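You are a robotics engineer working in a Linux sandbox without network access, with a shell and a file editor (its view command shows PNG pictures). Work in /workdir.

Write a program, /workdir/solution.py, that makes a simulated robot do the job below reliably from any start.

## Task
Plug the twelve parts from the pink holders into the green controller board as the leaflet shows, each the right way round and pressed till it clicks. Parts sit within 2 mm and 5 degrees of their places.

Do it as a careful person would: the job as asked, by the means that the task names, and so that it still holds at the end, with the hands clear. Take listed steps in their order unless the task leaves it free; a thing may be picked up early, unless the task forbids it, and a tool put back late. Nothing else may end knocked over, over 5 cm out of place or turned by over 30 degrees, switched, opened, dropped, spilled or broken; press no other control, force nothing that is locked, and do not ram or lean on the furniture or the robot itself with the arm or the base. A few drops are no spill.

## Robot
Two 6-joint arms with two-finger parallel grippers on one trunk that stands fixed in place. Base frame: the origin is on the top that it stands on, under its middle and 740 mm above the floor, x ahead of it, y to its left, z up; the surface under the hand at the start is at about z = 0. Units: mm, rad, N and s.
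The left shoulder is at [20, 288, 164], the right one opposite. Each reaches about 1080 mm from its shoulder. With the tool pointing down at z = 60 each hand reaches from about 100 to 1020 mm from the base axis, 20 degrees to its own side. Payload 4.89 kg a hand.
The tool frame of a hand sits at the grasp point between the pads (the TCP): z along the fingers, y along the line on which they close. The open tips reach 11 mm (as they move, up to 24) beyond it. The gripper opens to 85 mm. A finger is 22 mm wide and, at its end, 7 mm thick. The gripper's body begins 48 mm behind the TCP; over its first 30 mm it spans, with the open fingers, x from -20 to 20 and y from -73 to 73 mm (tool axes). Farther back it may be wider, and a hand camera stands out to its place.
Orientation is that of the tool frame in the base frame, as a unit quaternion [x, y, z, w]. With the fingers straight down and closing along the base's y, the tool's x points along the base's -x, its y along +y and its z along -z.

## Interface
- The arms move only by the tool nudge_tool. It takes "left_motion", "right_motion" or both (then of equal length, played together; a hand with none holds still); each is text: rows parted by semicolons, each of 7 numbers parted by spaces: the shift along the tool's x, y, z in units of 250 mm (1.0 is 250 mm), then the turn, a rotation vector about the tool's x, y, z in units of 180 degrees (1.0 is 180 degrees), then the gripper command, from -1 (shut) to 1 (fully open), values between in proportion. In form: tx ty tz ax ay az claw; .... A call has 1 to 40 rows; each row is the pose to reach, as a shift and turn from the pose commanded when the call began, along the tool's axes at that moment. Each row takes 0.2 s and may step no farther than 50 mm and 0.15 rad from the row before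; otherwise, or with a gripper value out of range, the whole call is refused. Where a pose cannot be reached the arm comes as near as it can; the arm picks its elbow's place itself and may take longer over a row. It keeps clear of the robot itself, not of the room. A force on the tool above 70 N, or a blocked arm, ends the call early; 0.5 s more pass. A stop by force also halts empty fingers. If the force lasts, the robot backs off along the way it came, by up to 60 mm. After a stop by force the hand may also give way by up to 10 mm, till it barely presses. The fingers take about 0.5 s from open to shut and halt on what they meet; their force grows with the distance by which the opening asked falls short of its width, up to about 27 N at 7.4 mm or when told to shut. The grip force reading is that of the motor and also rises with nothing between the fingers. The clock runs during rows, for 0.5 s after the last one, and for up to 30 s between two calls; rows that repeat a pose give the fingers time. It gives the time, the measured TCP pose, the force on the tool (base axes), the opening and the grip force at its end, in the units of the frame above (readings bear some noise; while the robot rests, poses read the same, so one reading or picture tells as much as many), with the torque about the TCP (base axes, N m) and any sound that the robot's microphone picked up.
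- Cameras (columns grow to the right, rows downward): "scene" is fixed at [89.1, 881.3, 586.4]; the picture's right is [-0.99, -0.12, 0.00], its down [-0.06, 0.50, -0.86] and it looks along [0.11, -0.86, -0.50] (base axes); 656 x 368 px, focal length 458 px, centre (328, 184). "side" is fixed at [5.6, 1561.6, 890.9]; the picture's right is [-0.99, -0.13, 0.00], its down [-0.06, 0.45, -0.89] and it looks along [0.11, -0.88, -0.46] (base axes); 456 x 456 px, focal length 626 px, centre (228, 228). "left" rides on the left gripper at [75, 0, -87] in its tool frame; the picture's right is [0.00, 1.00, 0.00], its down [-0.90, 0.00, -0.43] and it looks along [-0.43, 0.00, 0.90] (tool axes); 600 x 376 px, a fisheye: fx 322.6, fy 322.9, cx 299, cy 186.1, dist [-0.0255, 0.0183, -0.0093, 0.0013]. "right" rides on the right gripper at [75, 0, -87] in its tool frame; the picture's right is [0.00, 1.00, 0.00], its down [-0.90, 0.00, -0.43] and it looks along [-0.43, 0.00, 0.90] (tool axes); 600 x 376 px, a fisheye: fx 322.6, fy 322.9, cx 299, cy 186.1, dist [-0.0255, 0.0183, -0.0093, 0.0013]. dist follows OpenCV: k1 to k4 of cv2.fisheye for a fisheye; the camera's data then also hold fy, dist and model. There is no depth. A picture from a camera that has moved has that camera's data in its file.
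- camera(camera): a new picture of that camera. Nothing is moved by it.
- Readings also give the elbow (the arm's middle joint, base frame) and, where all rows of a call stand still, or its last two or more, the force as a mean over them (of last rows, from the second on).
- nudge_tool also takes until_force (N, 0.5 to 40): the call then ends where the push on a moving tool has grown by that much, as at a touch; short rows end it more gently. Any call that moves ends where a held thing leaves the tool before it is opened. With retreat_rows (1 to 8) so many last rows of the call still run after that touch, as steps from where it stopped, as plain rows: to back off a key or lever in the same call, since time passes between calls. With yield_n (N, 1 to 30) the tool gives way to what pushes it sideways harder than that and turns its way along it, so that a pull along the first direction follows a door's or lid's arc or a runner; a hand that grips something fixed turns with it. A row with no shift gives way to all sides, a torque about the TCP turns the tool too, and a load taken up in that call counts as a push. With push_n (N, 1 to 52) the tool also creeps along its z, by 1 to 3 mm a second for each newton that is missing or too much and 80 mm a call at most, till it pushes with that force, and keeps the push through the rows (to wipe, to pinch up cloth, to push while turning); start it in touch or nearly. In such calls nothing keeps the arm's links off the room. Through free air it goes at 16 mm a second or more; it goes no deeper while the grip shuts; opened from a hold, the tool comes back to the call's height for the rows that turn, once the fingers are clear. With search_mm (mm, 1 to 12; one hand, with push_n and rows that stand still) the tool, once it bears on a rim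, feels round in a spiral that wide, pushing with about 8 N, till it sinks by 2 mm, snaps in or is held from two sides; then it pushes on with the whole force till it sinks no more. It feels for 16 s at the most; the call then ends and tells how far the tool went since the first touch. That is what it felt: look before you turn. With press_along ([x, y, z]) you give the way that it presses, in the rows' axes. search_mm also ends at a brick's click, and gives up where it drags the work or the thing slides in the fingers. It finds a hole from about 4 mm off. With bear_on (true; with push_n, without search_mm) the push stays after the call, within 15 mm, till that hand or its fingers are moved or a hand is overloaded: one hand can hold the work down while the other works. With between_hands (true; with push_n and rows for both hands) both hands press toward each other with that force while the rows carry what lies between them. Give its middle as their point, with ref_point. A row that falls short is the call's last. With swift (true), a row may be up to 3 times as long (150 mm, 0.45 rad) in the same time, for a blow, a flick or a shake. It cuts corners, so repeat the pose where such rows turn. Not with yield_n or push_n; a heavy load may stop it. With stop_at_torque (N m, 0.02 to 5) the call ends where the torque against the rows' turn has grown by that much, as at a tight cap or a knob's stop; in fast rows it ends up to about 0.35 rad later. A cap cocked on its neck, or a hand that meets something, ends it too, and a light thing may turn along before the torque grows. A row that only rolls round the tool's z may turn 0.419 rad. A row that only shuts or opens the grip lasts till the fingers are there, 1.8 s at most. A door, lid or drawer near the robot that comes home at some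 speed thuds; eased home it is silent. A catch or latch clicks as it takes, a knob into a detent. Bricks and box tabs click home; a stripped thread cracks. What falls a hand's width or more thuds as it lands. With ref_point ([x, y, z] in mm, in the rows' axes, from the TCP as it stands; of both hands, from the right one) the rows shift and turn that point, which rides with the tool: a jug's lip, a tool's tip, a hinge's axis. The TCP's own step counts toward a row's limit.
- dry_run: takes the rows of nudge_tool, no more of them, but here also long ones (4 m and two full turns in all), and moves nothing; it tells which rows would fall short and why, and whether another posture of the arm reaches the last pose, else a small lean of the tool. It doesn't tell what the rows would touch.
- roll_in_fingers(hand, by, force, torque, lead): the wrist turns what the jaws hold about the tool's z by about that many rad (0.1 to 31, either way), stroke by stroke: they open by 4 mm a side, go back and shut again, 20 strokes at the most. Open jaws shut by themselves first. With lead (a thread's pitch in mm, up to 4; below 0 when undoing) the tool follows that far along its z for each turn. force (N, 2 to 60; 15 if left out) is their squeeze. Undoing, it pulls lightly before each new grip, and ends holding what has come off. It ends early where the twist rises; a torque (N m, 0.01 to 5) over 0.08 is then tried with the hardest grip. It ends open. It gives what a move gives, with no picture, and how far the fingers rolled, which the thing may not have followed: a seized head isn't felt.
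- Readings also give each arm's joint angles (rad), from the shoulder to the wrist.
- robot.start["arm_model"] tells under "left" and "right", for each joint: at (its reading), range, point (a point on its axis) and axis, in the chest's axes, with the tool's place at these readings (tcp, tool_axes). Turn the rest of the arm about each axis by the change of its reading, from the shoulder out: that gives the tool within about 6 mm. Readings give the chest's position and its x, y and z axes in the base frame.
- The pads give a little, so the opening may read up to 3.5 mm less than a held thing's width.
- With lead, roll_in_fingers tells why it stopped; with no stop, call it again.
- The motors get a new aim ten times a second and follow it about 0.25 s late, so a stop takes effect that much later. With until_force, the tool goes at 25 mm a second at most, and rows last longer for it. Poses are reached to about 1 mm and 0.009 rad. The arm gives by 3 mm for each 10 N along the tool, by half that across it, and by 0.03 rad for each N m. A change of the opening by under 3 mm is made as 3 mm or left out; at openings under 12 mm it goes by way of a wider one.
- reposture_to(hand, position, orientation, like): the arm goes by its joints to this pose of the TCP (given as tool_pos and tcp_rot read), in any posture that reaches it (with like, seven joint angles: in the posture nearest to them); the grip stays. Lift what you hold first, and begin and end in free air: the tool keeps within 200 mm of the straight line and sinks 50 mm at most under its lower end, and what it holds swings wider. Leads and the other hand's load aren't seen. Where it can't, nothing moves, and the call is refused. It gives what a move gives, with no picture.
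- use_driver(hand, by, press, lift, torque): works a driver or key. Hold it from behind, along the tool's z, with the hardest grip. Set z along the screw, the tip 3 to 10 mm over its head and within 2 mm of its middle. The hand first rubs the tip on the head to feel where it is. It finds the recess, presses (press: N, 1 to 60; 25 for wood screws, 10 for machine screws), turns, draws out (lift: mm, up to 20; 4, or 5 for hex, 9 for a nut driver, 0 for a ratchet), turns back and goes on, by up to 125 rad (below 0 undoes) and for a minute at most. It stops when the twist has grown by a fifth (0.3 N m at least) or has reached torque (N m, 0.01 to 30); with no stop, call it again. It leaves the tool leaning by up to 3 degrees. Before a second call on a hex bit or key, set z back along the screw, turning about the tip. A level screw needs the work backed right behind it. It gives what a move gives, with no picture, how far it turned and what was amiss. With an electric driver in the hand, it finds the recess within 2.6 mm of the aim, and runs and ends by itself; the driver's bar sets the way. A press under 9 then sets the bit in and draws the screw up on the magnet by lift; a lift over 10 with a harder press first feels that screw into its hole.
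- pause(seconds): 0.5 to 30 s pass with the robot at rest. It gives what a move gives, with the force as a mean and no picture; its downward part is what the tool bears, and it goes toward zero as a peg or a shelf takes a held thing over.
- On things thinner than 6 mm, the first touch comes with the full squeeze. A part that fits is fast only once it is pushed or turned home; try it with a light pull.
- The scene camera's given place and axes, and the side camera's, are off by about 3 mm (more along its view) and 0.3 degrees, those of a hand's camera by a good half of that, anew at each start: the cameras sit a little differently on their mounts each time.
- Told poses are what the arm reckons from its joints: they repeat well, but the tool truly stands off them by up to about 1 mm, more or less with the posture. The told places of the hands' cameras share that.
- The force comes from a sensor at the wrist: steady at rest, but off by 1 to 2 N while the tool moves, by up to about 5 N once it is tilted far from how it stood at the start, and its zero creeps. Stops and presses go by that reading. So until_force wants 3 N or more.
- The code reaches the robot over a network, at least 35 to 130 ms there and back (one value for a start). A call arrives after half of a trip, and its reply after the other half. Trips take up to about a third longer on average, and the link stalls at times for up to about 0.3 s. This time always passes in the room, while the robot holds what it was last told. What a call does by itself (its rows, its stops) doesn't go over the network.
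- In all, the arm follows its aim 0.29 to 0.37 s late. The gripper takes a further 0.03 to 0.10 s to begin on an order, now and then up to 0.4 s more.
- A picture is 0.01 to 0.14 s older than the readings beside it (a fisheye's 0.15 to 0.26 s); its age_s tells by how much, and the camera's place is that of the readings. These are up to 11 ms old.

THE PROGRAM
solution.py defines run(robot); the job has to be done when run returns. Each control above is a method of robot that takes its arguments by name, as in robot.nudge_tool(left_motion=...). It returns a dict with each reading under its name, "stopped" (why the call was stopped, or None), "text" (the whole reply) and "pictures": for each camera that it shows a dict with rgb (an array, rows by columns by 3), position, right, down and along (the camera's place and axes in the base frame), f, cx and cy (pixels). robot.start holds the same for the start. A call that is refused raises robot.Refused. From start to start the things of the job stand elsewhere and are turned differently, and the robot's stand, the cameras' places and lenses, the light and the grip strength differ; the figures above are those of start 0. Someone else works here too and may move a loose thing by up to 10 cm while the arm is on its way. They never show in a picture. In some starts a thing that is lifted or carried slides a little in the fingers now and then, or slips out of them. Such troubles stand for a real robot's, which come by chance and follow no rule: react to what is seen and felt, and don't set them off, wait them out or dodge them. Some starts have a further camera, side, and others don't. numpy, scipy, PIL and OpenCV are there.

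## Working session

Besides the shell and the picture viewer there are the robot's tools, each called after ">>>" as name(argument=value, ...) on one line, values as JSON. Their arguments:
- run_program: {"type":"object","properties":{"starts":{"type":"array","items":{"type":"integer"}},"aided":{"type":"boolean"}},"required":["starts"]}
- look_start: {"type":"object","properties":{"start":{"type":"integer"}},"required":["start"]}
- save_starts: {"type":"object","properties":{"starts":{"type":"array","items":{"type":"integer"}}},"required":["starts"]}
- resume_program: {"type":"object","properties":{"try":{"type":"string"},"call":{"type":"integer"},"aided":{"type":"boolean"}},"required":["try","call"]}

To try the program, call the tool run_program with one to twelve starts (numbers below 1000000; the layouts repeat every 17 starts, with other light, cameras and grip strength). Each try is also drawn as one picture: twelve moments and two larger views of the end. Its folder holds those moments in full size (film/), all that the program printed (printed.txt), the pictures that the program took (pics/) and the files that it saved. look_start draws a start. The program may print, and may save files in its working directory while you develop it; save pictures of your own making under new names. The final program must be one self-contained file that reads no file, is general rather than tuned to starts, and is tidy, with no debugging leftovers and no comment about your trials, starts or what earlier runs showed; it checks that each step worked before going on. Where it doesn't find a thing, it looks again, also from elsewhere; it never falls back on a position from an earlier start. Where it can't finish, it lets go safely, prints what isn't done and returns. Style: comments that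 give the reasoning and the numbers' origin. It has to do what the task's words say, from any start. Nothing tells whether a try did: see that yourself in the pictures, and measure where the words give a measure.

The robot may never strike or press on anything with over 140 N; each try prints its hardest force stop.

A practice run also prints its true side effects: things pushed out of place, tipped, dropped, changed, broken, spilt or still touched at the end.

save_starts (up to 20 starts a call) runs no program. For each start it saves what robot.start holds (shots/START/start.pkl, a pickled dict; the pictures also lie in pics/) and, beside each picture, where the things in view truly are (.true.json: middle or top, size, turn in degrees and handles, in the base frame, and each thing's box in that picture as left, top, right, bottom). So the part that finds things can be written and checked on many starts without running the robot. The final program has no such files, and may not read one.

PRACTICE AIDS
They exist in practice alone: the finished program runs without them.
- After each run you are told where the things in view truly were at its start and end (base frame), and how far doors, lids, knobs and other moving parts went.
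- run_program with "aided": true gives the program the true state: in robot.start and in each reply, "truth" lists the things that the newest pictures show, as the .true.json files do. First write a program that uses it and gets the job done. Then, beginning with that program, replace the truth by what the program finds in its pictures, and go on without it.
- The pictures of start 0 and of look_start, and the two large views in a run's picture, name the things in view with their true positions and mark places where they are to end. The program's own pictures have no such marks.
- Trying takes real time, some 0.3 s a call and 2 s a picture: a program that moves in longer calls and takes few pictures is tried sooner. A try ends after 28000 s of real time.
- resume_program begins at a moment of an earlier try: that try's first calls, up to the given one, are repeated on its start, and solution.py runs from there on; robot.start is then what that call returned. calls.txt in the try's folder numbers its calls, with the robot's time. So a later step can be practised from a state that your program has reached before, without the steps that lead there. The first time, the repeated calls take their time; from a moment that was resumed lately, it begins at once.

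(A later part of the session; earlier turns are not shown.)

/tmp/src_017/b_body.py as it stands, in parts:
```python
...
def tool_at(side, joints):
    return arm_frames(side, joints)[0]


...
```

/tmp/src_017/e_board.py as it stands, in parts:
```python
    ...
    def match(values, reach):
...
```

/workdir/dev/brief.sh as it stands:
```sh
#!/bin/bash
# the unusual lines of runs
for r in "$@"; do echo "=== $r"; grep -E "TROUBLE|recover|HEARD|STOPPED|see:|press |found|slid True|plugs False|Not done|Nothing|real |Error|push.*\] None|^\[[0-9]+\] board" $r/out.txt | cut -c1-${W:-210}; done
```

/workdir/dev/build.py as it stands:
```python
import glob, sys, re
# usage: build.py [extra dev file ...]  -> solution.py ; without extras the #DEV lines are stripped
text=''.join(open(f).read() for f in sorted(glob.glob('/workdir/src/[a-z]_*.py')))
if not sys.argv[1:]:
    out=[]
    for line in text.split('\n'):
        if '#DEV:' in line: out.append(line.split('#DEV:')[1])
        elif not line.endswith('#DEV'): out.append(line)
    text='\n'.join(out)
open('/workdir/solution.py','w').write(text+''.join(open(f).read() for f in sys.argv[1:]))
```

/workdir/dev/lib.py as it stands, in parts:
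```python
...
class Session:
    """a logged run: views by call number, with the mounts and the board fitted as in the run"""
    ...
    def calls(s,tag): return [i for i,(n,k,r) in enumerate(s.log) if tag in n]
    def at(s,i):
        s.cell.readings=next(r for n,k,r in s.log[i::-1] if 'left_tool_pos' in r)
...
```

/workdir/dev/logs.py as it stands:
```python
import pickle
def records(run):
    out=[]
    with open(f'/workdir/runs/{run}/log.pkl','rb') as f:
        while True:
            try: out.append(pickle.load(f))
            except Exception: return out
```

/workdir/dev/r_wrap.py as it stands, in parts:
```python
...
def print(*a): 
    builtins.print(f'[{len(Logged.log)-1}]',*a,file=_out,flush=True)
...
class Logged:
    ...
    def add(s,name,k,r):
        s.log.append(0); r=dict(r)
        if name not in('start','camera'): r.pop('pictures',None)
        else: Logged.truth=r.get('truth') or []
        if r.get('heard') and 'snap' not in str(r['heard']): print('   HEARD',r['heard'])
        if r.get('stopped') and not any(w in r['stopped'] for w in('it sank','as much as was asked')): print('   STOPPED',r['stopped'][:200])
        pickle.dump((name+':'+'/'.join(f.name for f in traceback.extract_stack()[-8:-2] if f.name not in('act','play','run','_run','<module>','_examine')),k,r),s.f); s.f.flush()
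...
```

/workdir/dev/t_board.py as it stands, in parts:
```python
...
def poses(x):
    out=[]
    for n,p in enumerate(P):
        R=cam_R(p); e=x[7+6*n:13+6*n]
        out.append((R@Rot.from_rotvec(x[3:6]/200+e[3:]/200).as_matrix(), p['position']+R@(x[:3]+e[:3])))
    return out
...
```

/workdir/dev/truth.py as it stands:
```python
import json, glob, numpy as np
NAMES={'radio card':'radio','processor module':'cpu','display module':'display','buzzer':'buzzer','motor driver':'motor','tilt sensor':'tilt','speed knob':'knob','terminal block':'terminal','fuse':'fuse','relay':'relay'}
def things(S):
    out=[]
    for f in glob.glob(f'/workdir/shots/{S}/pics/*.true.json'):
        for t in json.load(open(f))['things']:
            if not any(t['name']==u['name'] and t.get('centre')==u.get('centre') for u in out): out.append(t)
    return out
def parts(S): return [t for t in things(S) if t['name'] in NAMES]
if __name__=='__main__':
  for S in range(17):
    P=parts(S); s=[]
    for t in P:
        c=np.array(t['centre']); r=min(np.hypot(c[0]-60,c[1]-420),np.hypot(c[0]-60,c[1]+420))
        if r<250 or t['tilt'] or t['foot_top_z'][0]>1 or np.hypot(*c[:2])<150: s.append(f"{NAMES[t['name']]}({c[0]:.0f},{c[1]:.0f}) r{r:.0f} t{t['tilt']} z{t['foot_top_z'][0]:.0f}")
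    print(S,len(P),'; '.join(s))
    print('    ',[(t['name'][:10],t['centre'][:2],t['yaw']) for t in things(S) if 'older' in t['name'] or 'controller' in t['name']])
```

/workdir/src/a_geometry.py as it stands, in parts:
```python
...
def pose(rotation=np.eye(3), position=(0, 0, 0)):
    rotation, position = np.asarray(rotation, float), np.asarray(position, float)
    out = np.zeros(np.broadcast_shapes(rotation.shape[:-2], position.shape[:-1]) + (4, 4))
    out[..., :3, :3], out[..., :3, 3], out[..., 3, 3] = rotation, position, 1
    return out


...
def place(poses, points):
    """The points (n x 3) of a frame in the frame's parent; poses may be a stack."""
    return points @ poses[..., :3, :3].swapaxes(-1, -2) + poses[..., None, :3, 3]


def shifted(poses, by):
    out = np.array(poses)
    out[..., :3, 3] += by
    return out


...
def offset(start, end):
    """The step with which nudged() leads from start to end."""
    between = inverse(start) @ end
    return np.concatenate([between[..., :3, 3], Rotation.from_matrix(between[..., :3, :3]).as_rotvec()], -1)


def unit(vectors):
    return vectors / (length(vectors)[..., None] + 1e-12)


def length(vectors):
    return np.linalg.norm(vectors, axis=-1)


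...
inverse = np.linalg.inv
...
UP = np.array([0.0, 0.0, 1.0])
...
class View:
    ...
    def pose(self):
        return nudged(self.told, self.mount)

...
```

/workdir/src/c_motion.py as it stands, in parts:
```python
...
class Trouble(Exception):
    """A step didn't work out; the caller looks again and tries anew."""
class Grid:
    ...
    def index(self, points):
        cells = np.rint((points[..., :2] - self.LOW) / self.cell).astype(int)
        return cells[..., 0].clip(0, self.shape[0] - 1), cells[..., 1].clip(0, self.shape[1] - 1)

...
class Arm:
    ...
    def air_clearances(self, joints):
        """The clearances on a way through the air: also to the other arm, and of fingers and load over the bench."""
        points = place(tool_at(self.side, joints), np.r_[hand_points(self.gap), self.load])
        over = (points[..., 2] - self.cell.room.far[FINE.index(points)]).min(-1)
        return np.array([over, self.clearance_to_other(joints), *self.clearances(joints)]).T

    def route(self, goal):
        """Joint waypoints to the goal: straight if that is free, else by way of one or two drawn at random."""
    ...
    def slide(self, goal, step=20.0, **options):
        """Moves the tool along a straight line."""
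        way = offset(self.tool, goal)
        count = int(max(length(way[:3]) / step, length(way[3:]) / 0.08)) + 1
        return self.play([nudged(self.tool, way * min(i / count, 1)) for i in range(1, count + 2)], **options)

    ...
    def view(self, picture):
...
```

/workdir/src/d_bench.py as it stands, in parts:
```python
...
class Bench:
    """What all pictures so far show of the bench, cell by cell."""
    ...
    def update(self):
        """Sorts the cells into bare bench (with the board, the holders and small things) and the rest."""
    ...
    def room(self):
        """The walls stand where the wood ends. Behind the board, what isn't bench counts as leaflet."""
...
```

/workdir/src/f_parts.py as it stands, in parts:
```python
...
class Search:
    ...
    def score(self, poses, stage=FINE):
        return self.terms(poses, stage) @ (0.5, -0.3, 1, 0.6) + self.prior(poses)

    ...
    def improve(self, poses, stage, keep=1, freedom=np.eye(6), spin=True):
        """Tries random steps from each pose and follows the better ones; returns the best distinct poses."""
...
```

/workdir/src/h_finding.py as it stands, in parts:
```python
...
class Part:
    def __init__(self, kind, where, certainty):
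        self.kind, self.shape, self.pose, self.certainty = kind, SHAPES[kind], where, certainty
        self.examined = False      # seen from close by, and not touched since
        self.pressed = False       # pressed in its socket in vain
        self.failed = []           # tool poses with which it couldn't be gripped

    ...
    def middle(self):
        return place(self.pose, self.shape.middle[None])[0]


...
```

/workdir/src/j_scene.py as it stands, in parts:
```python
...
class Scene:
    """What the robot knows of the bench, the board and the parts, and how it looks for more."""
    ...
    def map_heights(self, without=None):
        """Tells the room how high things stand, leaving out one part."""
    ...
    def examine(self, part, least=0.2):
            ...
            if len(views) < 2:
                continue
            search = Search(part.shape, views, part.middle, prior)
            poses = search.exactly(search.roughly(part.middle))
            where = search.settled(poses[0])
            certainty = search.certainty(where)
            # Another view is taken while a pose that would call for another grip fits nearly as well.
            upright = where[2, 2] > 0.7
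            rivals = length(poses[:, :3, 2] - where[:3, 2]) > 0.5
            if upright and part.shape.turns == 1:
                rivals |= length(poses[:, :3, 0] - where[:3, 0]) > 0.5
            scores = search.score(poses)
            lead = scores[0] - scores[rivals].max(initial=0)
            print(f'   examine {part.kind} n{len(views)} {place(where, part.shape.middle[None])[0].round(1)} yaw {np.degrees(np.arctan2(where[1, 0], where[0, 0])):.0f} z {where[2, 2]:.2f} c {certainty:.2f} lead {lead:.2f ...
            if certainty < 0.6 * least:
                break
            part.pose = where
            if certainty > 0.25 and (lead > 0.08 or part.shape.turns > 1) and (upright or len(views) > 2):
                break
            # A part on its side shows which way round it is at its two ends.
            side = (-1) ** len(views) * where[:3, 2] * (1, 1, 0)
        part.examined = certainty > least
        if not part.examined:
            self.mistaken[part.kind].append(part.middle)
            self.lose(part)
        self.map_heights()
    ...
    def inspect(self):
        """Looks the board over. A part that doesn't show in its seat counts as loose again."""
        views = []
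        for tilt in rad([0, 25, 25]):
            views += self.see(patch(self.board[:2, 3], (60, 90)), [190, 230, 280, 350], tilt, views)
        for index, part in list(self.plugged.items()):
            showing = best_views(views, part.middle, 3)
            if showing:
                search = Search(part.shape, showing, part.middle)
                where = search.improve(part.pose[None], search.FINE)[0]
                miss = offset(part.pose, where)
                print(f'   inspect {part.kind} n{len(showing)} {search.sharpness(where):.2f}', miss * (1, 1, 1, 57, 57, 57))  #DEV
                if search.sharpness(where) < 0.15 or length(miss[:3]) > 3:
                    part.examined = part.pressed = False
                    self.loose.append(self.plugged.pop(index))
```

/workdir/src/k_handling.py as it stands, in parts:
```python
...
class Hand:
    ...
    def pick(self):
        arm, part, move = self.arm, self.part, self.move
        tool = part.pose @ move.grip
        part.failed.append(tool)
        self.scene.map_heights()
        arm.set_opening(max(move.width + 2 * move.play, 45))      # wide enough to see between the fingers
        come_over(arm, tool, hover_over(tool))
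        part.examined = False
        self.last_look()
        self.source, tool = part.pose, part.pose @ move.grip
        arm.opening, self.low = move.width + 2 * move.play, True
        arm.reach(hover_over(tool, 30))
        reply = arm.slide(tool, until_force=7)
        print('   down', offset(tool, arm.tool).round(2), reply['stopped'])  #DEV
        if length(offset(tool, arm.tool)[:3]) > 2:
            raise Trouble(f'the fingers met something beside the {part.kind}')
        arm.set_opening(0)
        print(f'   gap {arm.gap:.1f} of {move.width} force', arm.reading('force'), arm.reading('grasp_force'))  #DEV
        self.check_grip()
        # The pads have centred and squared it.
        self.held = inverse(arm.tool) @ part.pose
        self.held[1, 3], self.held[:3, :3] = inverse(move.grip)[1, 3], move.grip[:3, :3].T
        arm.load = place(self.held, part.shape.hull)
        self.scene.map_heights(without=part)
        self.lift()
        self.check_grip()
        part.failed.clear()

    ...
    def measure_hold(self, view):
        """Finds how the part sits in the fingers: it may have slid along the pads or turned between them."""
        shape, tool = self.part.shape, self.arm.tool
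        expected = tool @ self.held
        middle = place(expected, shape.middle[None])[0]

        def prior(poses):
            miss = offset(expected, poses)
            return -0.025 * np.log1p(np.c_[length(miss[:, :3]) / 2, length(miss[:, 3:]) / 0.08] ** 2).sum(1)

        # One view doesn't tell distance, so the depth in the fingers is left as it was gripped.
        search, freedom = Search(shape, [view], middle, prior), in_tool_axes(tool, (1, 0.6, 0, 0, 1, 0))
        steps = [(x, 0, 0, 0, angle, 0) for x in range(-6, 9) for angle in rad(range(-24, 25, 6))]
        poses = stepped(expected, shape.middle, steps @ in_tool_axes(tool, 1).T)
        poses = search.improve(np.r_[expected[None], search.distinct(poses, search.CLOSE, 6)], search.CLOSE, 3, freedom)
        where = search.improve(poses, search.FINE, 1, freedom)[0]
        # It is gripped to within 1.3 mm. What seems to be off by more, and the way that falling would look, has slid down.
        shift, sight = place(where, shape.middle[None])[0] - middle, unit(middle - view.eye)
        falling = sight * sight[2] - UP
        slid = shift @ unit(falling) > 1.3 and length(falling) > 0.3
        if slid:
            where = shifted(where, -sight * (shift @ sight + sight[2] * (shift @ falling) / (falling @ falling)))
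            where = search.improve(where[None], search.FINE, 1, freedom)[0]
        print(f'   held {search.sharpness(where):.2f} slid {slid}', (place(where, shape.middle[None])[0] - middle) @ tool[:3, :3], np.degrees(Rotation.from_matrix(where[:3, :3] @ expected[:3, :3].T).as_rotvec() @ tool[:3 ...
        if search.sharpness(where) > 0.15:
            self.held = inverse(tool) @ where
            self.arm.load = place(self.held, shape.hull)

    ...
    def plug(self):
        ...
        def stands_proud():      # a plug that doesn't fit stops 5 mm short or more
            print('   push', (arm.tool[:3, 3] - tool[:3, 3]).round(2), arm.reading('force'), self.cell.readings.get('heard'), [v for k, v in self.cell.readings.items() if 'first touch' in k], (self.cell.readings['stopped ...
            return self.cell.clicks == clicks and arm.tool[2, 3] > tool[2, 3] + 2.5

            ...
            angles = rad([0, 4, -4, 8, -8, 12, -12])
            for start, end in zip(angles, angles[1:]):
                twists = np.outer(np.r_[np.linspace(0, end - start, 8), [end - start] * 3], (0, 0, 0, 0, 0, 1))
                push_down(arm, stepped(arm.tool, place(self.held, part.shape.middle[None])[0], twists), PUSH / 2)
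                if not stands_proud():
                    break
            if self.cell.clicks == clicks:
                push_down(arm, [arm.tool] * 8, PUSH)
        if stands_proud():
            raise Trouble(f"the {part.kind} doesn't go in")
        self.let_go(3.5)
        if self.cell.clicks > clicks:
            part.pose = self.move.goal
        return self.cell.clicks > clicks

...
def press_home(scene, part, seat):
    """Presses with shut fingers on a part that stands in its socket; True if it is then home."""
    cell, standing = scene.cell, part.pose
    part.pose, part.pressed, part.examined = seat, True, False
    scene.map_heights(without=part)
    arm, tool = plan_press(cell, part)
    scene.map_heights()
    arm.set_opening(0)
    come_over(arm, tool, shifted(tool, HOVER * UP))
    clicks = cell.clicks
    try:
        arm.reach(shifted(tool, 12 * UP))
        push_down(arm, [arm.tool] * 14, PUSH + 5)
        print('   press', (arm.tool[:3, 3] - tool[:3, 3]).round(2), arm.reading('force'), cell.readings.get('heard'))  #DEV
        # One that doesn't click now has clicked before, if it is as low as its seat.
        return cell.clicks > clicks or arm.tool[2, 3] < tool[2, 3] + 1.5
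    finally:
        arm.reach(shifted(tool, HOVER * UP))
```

```bash
cd /workdir/dev; cat > t_slide.py <<'EOF'
from lib import *
for run in sys.argv[1:]:
    S=Session(run); lines={int(re.match(r'\[(\d+)\]',l)[1]):l.strip() for l in open(f'../runs/{run}/out.txt') if '   held ' in l}
    for i in lines:
        h=max(j for j in S.calls('last_look/look') if j<i); g=min(j for j in S.calls('pick/set_opening') if j>h)
        (name,_),=S.log[i][2]['pictures'].items(); arm=next(a for a in S.cell.arms if a.name==name); out=[]
        for at,pic in((g,h),(i,i)):
            S.at(at); T=[(place(inverse(arm.tool),np.array([t['centre']]))[0],t['name']) for t in S.log[pic][2]['truth'] if t['name'] in NAMES]
            out.append(min(T,key=lambda e:length(e[0]-(0,0,20))) if T else (np.full(3,np.nan),''))
        d=out[1][0]-out[0][0]; m=np.array(re.findall(r'-?\d+\.\d*',lines[i].split('slid')[1])[:3],float)
        print(run[4:],name[0],out[0][1][:6],'true',d.round(1),'at',out[0][0].round(1),lines[i][:70],'<<' if 'True' in lines[i] or length(d[[0,2]])>2 else '')
EOF
python t_slide.py 019_start1 019_start2 019_start14 019_start16 | cut -c1-150
```

```text
start1 l radio  true [-0.5 -0.4 -0.4] at [-2.   0.1 23.3] [53]    held 0.38 slid False [-0.58 -0.18  0.  ] [ 0.  -0.7 -0. ] 
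start1 l proces true [-0.  -0.5  0.2] at [-0.2  0.8 23.3] [75]    held 0.53 slid False [-0.26  0.63  0.  ] [ 0. -0.  0.] 
start1 l displa true [-0.9  1.4  0. ] at [ 4.4 -1.1 23.6] [96]    held 0.43 slid False [-1.46 -0.22 -0.  ] [ 0.   2.2 -0. ] 
start1 r buzzer true [ 1.4 -0.4 -0.7] at [ 5.3  0.6 14.7] [125]    held 0.26 slid False [ 1.07  0.89 -0.  ] [0.  0.5 0. ] 
start1 r buzzer true [-0.6  0.3  0.7] at [-2.1  0.7 25.6] [147]    held 0.37 slid False [-1.11  0.45  0.  ] [-0.   0.2 -0. ] 
start1 r buzzer true [-0.1 -1.2 -0.6] at [ 0.5  1.  24.4] [167]    held 0.36 slid True [ 0.36 -0.01  2.38] [ 0.  -0.9  0. ] <<
start1 l tilt s true [0.3 1.7 0.4] at [-0.4 -1.5 25.7] [189]    held 0.36 slid False [-0.09  0.14 -0.  ] [-0.  -0.7 -0. ] 
start1 l speed  true [ 0. -0.  1.] at [-2.   0.2 19.8] [209]    held 0.19 slid False [-1.21 -0.66  0.  ] [ 0.   0.8 -0. ] 
start1 r motor  true [1.2 1.2 3.9] at [-4.7 -1.  21.8] [232]    held 0.29 slid True [ 0.81 -1.51  3.36] [ 0.  -1.5  0. ] <<
start1 l motor  true [-0.3 -0.7  1. ] at [-0.3  1.  21.4] [276]    held 0.36 slid False [ 0.5  -0.73  0.  ] [-0. -2.  0.] 
start1 r fuse true [-0.1 -0.3 -0.3] at [ 1.6 -0.1 24.7] [317]    held 0.30 slid True [0.27 1.32 1.92] [-0.   3.1  0. ] <<
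start1 l relay true [ 0.1 -0.2 -0.2] at [-2.2  0.4 27.1] [339]    held 0.21 slid False [-0.46  0.32 -0.  ] [-0.  -0.5  0. ] 
start1 l relay true [-0.9 -0.6 -0.5] at [-0.1  0.2 22.9] [358]    held 0.15 slid False [-0.33 -0.53  0.  ] [-0.   2.6 -0. ] 
start1 r termin true [0.7 1.4 0.5] at [-0.2 -0.8 21.5] [379]    held 0.33 slid False [-0.94  1.14  0.  ] [0.  0.8 0. ] 
start1 r termin true [ 0.8 -1.2  0.2] at [-1.   1.2 24.2] [400]    held 0.31 slid False [-1.85  1.56  0.  ] [-0.  -1.8 -0. ] 
start2 r radio  true [-0.3 -1.4  0.1] at [ 1.6  1.3 23.3] [58]    held 0.32 slid False [-1.63 -0.25 -0.  ] [ 0.  -2.5  0. ] 
start2 r radio  true [0.  0.6 1. ] at [-2.1 -0.6 25. ] [81]    held 0.46 slid False [-0.71 -0.68 -0.  ] [-0.  -0.5  0. ] 
start2 r radio  true [0.1 1.8 0.2] at [ 0.1 -1.5 22.6] [102]    held 0.40 slid False [ 1.51 -0.3  -0.  ] [ 0.  -0.8 -0. ] 
start2 l proces true [ 0.3 -0.2  0.3] at [ 0.6 -0.4 25.2] [125]    held 0.50 slid False [-0.17  0.55  0.  ] [-0.   0.1 -0. ] 
start2 r displa true [0. 1. 0.] at [ 0.9 -0.6 21. ] [158]    held 0.42 slid True [ 0.12 -0.72  3.04] [-0.  1.  0.] <<
start2 r buzzer true [ 0.   1.5 -0.3] at [-4.6 -1.4 22.4] [181]    held 0.21 slid False [-1.69 -0.15  0.  ] [-0.   1.1 -0. ] 
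start2 r buzzer true [ 0.1 -0.8  0.1] at [ 0.8  0.2 24.6] [201]    held 0.45 slid False [ 0.83 -1.51  0.  ] [0.  1.4 0. ] 
start2 l tilt s true [-0.6  1.5 -0.3] at [ 1.2 -1.  22. ] [224]    held 0.34 slid False [-1.3  0.3  0. ] [-0.   1.2 -0. ] 
start2 r tilt s true [-0.3  0.1 -0.5] at [ 2.  -0.2 24.5] [246]    held 0.41 slid False [ 0.74 -0.95  0.  ] [-0.  -1.1 -0. ] 
start2 r speed  true [ 0.5 -1.6  0.4] at [-0.9  1.2 19.6] [266]    held 0.22 slid False [ 0.17 -1.17 -0.  ] [ 0.  -0.4 -0. ] 
start2 l motor  true [ 0.6  1.3 -0.3] at [ 0.2 -1.  22.8] [289]    held 0.32 slid False [ 0.15 -0.41 -0.  ] [ 0.  -2.1  0. ] 
start2 r fuse true [-0.3  0.6  2.5] at [-2.  -0.5 21.1] [348]    held 0.30 slid False [-0.19 -0.36 -0.  ] [ 0.   2.4 -0. ] <<
start2 r relay true [-0.5  1.1 -0.2] at [ 1.4 -1.  24.2] [369]    held 0.27 slid False [-0.69 -1.62 -0.  ] [-0.   1.4 -0. ] 
start2 r termin true [ 0.2  0.2 -0.2] at [-1.3 -0.4 21. ] [422]    held 0.21 slid False [-0.74 -0.8  -0.  ] [ 0.   1.6 -0. ] 
start2 r termin true [-0.1  1.8  0.4] at [-1.7 -1.4 27. ] [439]    held 0.32 slid False [1.01 0.88 0.  ] [ 0.  -0.5 -0. ] 
start2 l termin true [-2.1  0.2  0.4] at [ 0.2  0.  22.9] [464]    held 0.31 slid False [-0.53 -1.02  0.  ] [-0.  -0.3  0. ] <<
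start2 r termin true [-0.3 -1.7 -0.1] at [ 1.5  1.3 22.5] [487]    held 0.37 slid False [ 0.97 -0.36  0.  ] [-0.  -1.2 -0. ] 
start2 r termin true [-0.2 -0.2  0.4] at [ 0.7  0.6 22.5] [507]    held 0.33 slid False [-0.01 -0.91 -0.  ] [-0.  -1.8  0. ] 
start14 l radio  true [ 0.7 -1.   0.5] at [-1.2  1.1 21.6] [53]    held 0.45 slid False [-1.14  0.06 -0.  ] [ 0.  -2.3 -0. ] 
start14 r proces true [-0.4 -0.1  0.3] at [ 0.1  0.4 24.5] [76]    held 0.73 slid True [-0.27 -0.47  2.85] [ 0.  -0.4  0. ] <<
start14 r displa true [-0.6 -1.1 -0.5] at [-0.5  1.6 21. ] [97]    held 0.48 slid False [-1.86  0.2  -0.  ] [-0.  1. -0.] 
start14 r buzzer true [ 0.2 -1.3 -0.8] at [-2.7  1.  22. ] [123]    held 0.38 slid False [-0.09 -0.12  0.  ] [ 0.   2.4 -0. ] 
start14 r buzzer true [ 0.5 -0.9  0.1] at [ 0.3  0.6 21.8] [147]    held 0.30 slid False [-2.01  0.62  0.  ] [ 0.  -0.7 -0. ] 
start14 l buzzer true [ 0.7  0.8 -0.3] at [ 1.  -0.2 21.8] [169]    held 0.30 slid False [ 0.12  0.42 -0.  ] [-0.  -0.4  0. ] 
start14 l tilt s true [-1.   0.8  0.1] at [-0.1 -1.  24.2] [189]    held 0.34 slid False [ 0.59 -0.32 -0.  ] [-0.   0.5 -0. ] 
start14 l speed  true [-0.7 -0.8  0.7] at [ 0.7  0.7 24.9] [213]    held 0.33 slid False [ 0.39  0.34 -0.  ] [-0.  -0.3  0. ] 
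start14 l motor  true [-1.2 -1.3  0.4] at [ 1.4  1.2 23.5] [235]    held 0.42 slid False [-0.84 -0.1  -0.  ] [-0.   0.9 -0. ] 
start14 l motor  true [ 2.  -1.7 -0.2] at [-1.   0.9 20.1] [255]    held 0.34 slid False [ 0.81  0.59 -0.  ] [ 0.  -1.3  0. ] 
start14 l motor  true [-1.2  0.4 -0.3] at [-3.8  0.1 24.7] [279]    held 0.48 slid False [ 0.94 -0.41  0.  ] [-0.   0.5  0. ] 
start14 l fuse true [-0.1 -0.2 -0.4] at [ 1.  -0.6 21.9] [299]    held 0.06 slid False [1.28 0.09 0.  ] [-0.  -0.6  0. ] 
start14 r relay true [0.4 0.8 0.2] at [-0.5 -1.2 23.3] [325]    held 0.25 slid False [ 0.38  1.23 -0.  ] [-0.   2.2 -0. ] 
start14 r termin true [-0.1 -0.3  0.3] at [-1.2  0.4 21.9] [344]    held 0.24 slid False [-1.19 -1.08 -0.  ] [-0.  -1.4  0. ] 
start14 l termin true [ 0.  -0.2  0. ] at [-3.4  0.6 22.6] [371]    held 0.14 slid False [-0.36 -0.05  0.  ] [0.  1.5 0. ] 
start14 l termin true [-0.5 -1.6  0.1] at [ 2.1  0.9 24.4] [394]    held 0.13 slid False [-0.07  1.04 -0.  ] [-0.   1.5 -0. ] 
start14 l termin true [-0.2  2.1  0.4] at [-0.4 -1.6 22.3] [414]    held 0.32 slid False [-1.06 -0.06  0.  ] [-0.  -2.4  0. ] 
start16 r radio  true [0.8 0.1 0.9] at [-0.1 -0.6 22.8] [53]    held 0.33 slid True [0.63 0.1  4.25] [-0. -0. -0.] <<
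start16 l proces true [-0.1 -0.2 -0.8] at [-0.   0.5 24.2] [75]    held 0.65 slid False [ 0.45 -0.74  0.  ] [0.  2.8 0. ] 
start16 l displa true [-0.3 -1.1  0.1] at [-0.3  0.9 22.1] [96]    held 0.38 slid False [-0.8  -0.43 -0.  ] [-0.  -0.2 -0. ] 
start16 l buzzer true [-0.1  1.4 -0.5] at [-1.8 -0.7 22.5] [119]    held 0.32 slid False [-0.78  0.65  0.  ] [-0.   1.7  0. ] 
start16 r buzzer true [ 0.1  1.2 -0.1] at [-2.  -1.  21.7] [140]    held 0.20 slid False [-0.85 -0.11  0.  ] [-0.  -0.2  0. ] 
start16 l tilt s true [-0.9  0.  -0. ] at [-0.5  0.2 24.8] [163]    held 0.38 slid False [-1.01 -0.61  0.  ] [-0.   1.5 -0. ] 
start16 r speed  true [-0.3  0.9 -0.9] at [ 0.7 -0.8 19.9] [187]    held 0.32 slid False [0.06 1.6  0.  ] [-0.   2.1  0. ] 
start16 r speed  true [-1.7  0.6 -7.8] at [-5.4 -0.4 22.7] [214]    held 0.02 slid True [-3.54 -0.12  1.84] [ 0.  -0.8 -0. ] <<
start16 l speed  true [-0.2 -0.6 -0.3] at [-0.3  0.4 21. ] [241]    held 0.28 slid False [-0.08 -0.98  0.  ] [ 0.  -0.4  0. ] 
start16 r speed  true [-0.2 -0.8 -0.6] at [ 0.2  0.3 25.7] [265]    held 0.19 slid False [-1.11  0.03 -0.  ] [ 0.  -1.9 -0. ] 
start16 r speed  true [ 0.3 -1.1  0.6] at [-0.8  0.5 19.5] [286]    held 0.23 slid False [0.34 0.2  0.  ] [ 0.  -1.9 -0. ] 
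start16 r motor  true [-0.2  1.7 -0.3] at [-1.1 -1.4 21. ] [308]    held 0.40 slid False [-0.15  1.33 -0.  ] [0. 1. 0.] 
start16 l motor  true [-0.3 -1.1  0.2] at [-0.5  0.9 20.6] [341]    held 0.36 slid False [-1.43 -0.93  0.  ] [ 0.   1.4 -0. ] 
start16 r fuse true [-0.2 -0.6 -0.7] at [-0.4  0.5 24.3] [363]    held 0.16 slid False [-0.46 -2.62  0.  ] [-0.   1.4 -0. ] 
start16 l relay true [ 0.1  0.5 -0.1] at [ 1.3 -0.5 23.1] [390]    held 0.27 slid True [0.3  0.07 2.58] [-0.   2.2 -0. ] <<
start16 l termin true [ 0.8 -1.1  0. ] at [-2.1  0.6 21.8] [414]    held 0.29 slid False [-1.54 -0.31  0.  ] [-0. -2.  0.] 
start16 l termin true [0.  0.3 0.7] at [-1.1 -0.  22.3] [436]    held 0.28 slid False [-1.25 -0.49  0.  ] [-0.   0.3 -0. ] 
start16 l displa true [ 0.1  0.2 -0.1] at [ 0.2 -0.2 21.9] [461]    held 0.32 slid False [ 0.79 -0.13 -0.  ] [-0.   0.1  0. ] 
```

```bash
cd /workdir; python - <<'EOF'
p='/workdir/src/k_handling.py'; s=open(p).read()
old=s[s.index("        # It is gripped to within 1.3 mm."):s.index("        print(f'   held")]
new='''        # A part that has slid down looks as if it were off to one side; what exceeds the grip's 1 mm is taken as such.
        shift, sight = place(where, shape.middle[None])[0] - middle, unit(middle - view.eye)
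        falling = sight * sight[2] - UP
        slid = max(shift @ unit(falling) - 1, 0) / max(length(falling), 0.3)
        if slid > 0.5:
            where = search.improve(shifted(where, -sight * slid / sight[2] * -1)[None], search.FINE, 1, freedom)[0]
'''
# moving along the line of sight till it is `slid` lower
new=new.replace("shifted(where, -sight * slid / sight[2] * -1)[None]","shifted(where, sight * slid / max(-sight[2], 0.5))[None]")
s=s.replace(old,new).replace("slid {slid}'","slid {slid:.1f}'")
s=s.replace('''        if stands_proud():
            raise Trouble(f"the {part.kind} doesn't go in")''','''        if stands_proud():
            part.misfits += 1
            raise Trouble(f"the {part.kind} doesn't go in")''')
s=s.replace("    cell, standing = scene.cell, part.pose\n","    cell = scene.cell\n")
s=s.replace("        reply = arm.slide(tool, until_force=7)\n        print('   down', offset(tool, arm.tool).round(2), reply['stopped'])  #DEV","        arm.slide(tool, until_force=7)\n        print('   down', offset(tool, arm.tool).round(2), self.cell.readings['stopped'])  #DEV")
open(p,'w').write(s)
p='/workdir/src/h_finding.py'; s=open(p).read()
s=s.replace('''        self.failed = []  ''','''        self.misfits = 0           # how often it hasn't gone into its socket
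        self.failed = []  ''')
open(p,'w').write(s)
p='/workdir/src/j_scene.py'; s=open(p).read()
s=s.replace("if certainty > 0.25 and (lead > 0.08 or part.shape.turns > 1) and (upright or len(views) > 2):",
 "if certainty > 0.25 and lead > 0.08 and (upright or len(views) > 2) and not part.misfits:")
s=s.replace('''            rivals = length(poses[:, :3, 2] - where[:3, 2]) > 0.5
''','''            rivals = length(poses[:, :3, 2] - where[:3, 2]) > 0.5
''')
old=s[s.index("                where = search.improve(part.pose[None], search.FINE)[0]"):]
new='''                where = search.improve(part.pose[None], search.FINE, 1, np.diag([1.0, 1, 1, 0, 0, 1]))
                print(f'   inspect {part.kind} n{len(showing)} {search.score(where)[0]:.2f}', offset(part.pose, where[0]) * (1, 1, 1, 57, 57, 57))  #DEV
                # Seated parts score above 0.4, and empty sockets below 0.3.
                if search.score(where)[0] < 0.35 or length(offset(part.pose, where[0])[:3]) > 3:
                    part.examined = part.pressed = False
                    self.loose.append(self.plugged.pop(index))
'''
s=s.replace(old,new)
open(p,'w').write(s)
EOF
sed -i 's/slid True/slid [2-9]/' dev/brief.sh; python dev/build.py; python dev/lint.py; python dev/build.py dev/r_wrap.py; sed -n '/def measure_hold/,/def carry/p' src/k_handling.py; free -m
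```

```text
long 1447 127
    def measure_hold(self, view):
        """Finds how the part sits in the fingers: it may have slid along the pads or turned between them."""
        shape, tool = self.part.shape, self.arm.tool
        expected = tool @ self.held
        middle = place(expected, shape.middle[None])[0]

        def prior(poses):
            miss = offset(expected, poses)
            return -0.025 * np.log1p(np.c_[length(miss[:, :3]) / 2, length(miss[:, 3:]) / 0.08] ** 2).sum(1)

        # One view doesn't tell distance, so the depth in the fingers is left as it was gripped.
        search, freedom = Search(shape, [view], middle, prior), in_tool_axes(tool, (1, 0.6, 0, 0, 1, 0))
        steps = [(x, 0, 0, 0, angle, 0) for x in range(-6, 9) for angle in rad(range(-24, 25, 6))]
        poses = stepped(expected, shape.middle, steps @ in_tool_axes(tool, 1).T)
        poses = search.improve(np.r_[expected[None], search.distinct(poses, search.CLOSE, 6)], search.CLOSE, 3, freedom)
        where = search.improve(poses, search.FINE, 1, freedom)[0]
        # A part that has slid down looks as if it were off to one side; what exceeds the grip's 1 mm is taken as such.
        shift, sight = place(where, shape.middle[None])[0] - middle, unit(middle - view.eye)
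        falling = sight * sight[2] - UP
        slid = max(shift @ unit(falling) - 1, 0) / max(length(falling), 0.3)
        if slid > 0.5:
            where = search.improve(shifted(where, sight * slid / max(-sight[2], 0.5))[None], search.FINE, 1, freedom)[0]
        print(f'   held {search.sharpness(where):.2f} slid {slid:.1f}', (place(where, shape.middle[None])[0] - middle) @ tool[:3, :3], np.degrees(Rotation.from_matrix(where[:3, :3] @ expected[:3, :3].T).as_rotvec() @ tool[:3, :3]).round(1))  #DEV
        if search.sharpness(where) > 0.15:
            self.held = inverse(tool) @ where
            self.arm.load = place(self.held, shape.hull)

    def carry(self, goal):
               total        used        free      shared  buff/cache   available
Mem:            3984         351        3304          13         552        3633
Swap:              0           0           0
```

```bash
cd /workdir/dev; cat > t_route.py <<'EOF'
from lib import *
# replans every logged go_joints from its start to its end, and reports the worst clearances on the way
for run in sys.argv[1:]:
    S=Session(run); b=Bench()
    for i in [i for i in S.calls('map_bench/see/look') if i<42]: b.add(S.view(i))
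    b.board=S.board; b.update(); sc=Scene(S.cell); sc.bench=b; sc.board=S.board; S.cell.room=b.room(); sc.map_heights()
    calls=S.calls('go_joints'); worst=[]; fails=0; t0=time.time(); vias=[]
    for i in calls:
        if i<42 or (i-1 in calls and S.log[i-1][1].keys()==S.log[i][1].keys()): continue
        j=i
        while j+1 in calls and S.log[j+1][1].keys()==S.log[i][1].keys(): j+=1
        arm=next(a for a in S.cell.arms if a.name+'_motion' in S.log[i][1]); S.at(j); goal=arm.joints; S.at(i-1)
        try: way=[arm.joints]+arm.route(goal)
        except Trouble: print(i,'no route',arm.air_clearances(np.array([arm.joints,goal])).round()); continue
        q=np.concatenate([np.linspace(a,c,60) for a,c in zip(way,way[1:])]); c=arm.air_clearances(q); worst.append(c.min(0)); vias.append(len(way)-2)
        if 'carry' in S.log[i][0]:
            z=tool_at(arm.side,q)[:,:3,3]; print('   carry',i,'vias',len(way)-2,'max z',z[:,2].max().round(),'min x',z[:,0].min().round(),'len',length(np.diff(z,axis=0)).sum().round(),length(z[0]-z[-1]).round())
    print(run,len(worst),np.min(worst,0),np.bincount(vias),time.time()-t0)
EOF
python t_route.py 019_start16 019_start2
```

```text
   carry 50 vias 0 max z 91.0 min x 363.0 len 122.0 121.0
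   carry 71 vias 0 max z 91.0 min x 318.0 len 117.0 116.0
   carry 92 vias 0 max z 91.0 min x 181.0 len 197.0 196.0
   carry 116 vias 2 max z 144.0 min x 160.0 len 597.0 439.0
   carry 138 vias 0 max z 91.0 min x 153.0 len 307.0 300.0
   carry 159 vias 0 max z 90.0 min x 313.0 len 256.0 252.0
   carry 185 vias 2 max z 109.0 min x 427.0 len 338.0 273.0
   carry 210 vias 2 max z 214.0 min x 158.0 len 910.0 555.0
   carry 238 vias 0 max z 78.0 min x 150.0 len 8.0 6.0
   carry 262 vias 2 max z 214.0 min x 169.0 len 910.0 574.0
   carry 283 vias 2 max z 164.0 min x 313.0 len 520.0 369.0
   carry 306 vias 0 max z 94.0 min x 170.0 len 304.0 297.0
   carry 339 vias 0 max z 96.0 min x 280.0 len 230.0 226.0
   carry 361 vias 0 max z 113.0 min x 264.0 len 371.0 356.0
   carry 387 vias 0 max z 95.0 min x 169.0 len 112.0 112.0
   carry 410 vias 0 max z 92.0 min x 252.0 len 88.0 87.0
   carry 433 vias 0 max z 92.0 min x 140.0 len 139.0 139.0
   carry 459 vias 0 max z 97.0 min x 364.0 len 11.0 11.0
019_start16 104 [-4.6   9.61  5.06  4.27 39.52  0.58] [65  0 39] 2.0088207721710205
   carry 56 vias 0 max z 82.0 min x 329.0 len 173.0 167.0
   carry 78 vias 0 max z 73.0 min x 464.0 len 2.0 2.0
   carry 99 vias 0 max z 94.0 min x 365.0 len 207.0 202.0
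   carry 123 vias 0 max z 99.0 min x 109.0 len 372.0 366.0
   carry 155 vias 0 max z 94.0 min x 132.0 len 465.0 438.0
   carry 178 vias 2 max z 144.0 min x 102.0 len 383.0 220.0
   carry 199 vias 0 max z 104.0 min x 298.0 len 364.0 354.0
   carry 221 vias 2 max z 104.0 min x 58.0 len 458.0 392.0
   carry 244 vias 0 max z 103.0 min x 314.0 len 290.0 276.0
   carry 264 vias 0 max z 94.0 min x 193.0 len 161.0 159.0
   carry 287 vias 0 max z 92.0 min x 178.0 len 189.0 186.0
   carry 308 vias 0 max z 109.0 min x 315.0 len 297.0 291.0
   carry 345 vias 0 max z 103.0 min x 266.0 len 274.0 261.0
   carry 366 vias 0 max z 98.0 min x 249.0 len 192.0 190.0
   carry 388 vias 0 max z 107.0 min x 181.0 len 365.0 327.0
   carry 419 vias 2 max z 104.0 min x 466.0 len 205.0 136.0
   carry 436 vias 2 max z 149.0 min x 344.0 len 667.0 494.0
   carry 460 vias 1 max z 77.0 min x 433.0 len 80.0 4.0
   carry 483 vias 0 max z 105.0 min x 266.0 len 264.0 252.0
   carry 504 vias 0 max z 115.0 min x 264.0 len 559.0 500.0
019_start2 115 [-29.49  16.29   0.28  -7.52  43.44   0.97] [62  4 48  1] 2.5788724422454834
```

```bash
cd /workdir && ls && ls src dev && wc -l src/*.py solution.py && cat dev/build.py && cat dev/brief.sh
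```

```text
dev
pics
runs
shots
solution.py
src
start0
v
dev:
brief.sh
build.py
fake.py
lib.py
lint.py
logm.py
logs.py
mont.py
old_run.py
r_data.py
r_dry.py
r_log.py
r_survey.py
r_wrap.py
t1.py
t2.py
t3.py
t4.py
t5.py
t6.py
t7.py
t8.py
t_board.py
t_board2.py
t_board3.py
t_col.py
t_col2.py
t_conf.py
t_dim.py
t_find.py
t_fit.py
t_hit.py
t_insp.py
t_kin.py
t_route.py
t_slide.py
t_top.py
truth.py
x_base.py
x_cam.py
x_kin.py
x_wiggle.py

src:
a_geometry.py
b_body.py
c_motion.py
d_bench.py
e_board.py
f_parts.py
g_looking.py
h_finding.py
i_grips.py
j_scene.py
k_handling.py
z_run.py
   146 src/a_geometry.py
   113 src/b_body.py
   298 src/c_motion.py
   124 src/d_bench.py
   169 src/e_board.py
   353 src/f_parts.py
    49 src/g_looking.py
    81 src/h_finding.py
   236 src/i_grips.py
   280 src/j_scene.py
   244 src/k_handling.py
    66 src/z_run.py
  2196 solution.py
  4355 total
import glob, sys, re
# usage: build.py [extra dev file ...]  -> solution.py ; without extras the #DEV lines are stripped
text=''.join(open(f).read() for f in sorted(glob.glob('/workdir/src/[a-z]_*.py')))
if not sys.argv[1:]:
    out=[]
    for line in text.split('\n'):
        if '#DEV:' in line: out.append(line.split('#DEV:')[1])
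        elif not line.endswith('#DEV'): out.append(line)
    text='\n'.join(out)
open('/workdir/solution.py','w').write(text+''.join(open(f).read() for f in sys.argv[1:]))
#!/bin/bash
# the unusual lines of runs
for r in "$@"; do echo "=== $r"; grep -E "TROUBLE|recover|HEARD|STOPPED|see:|press |found|slid [2-9]|plugs False|Not done|Nothing|real |Error|push.*\] None|^\[[0-9]+\] board" $r/out.txt | cut -c1-${W:-210}; done
```

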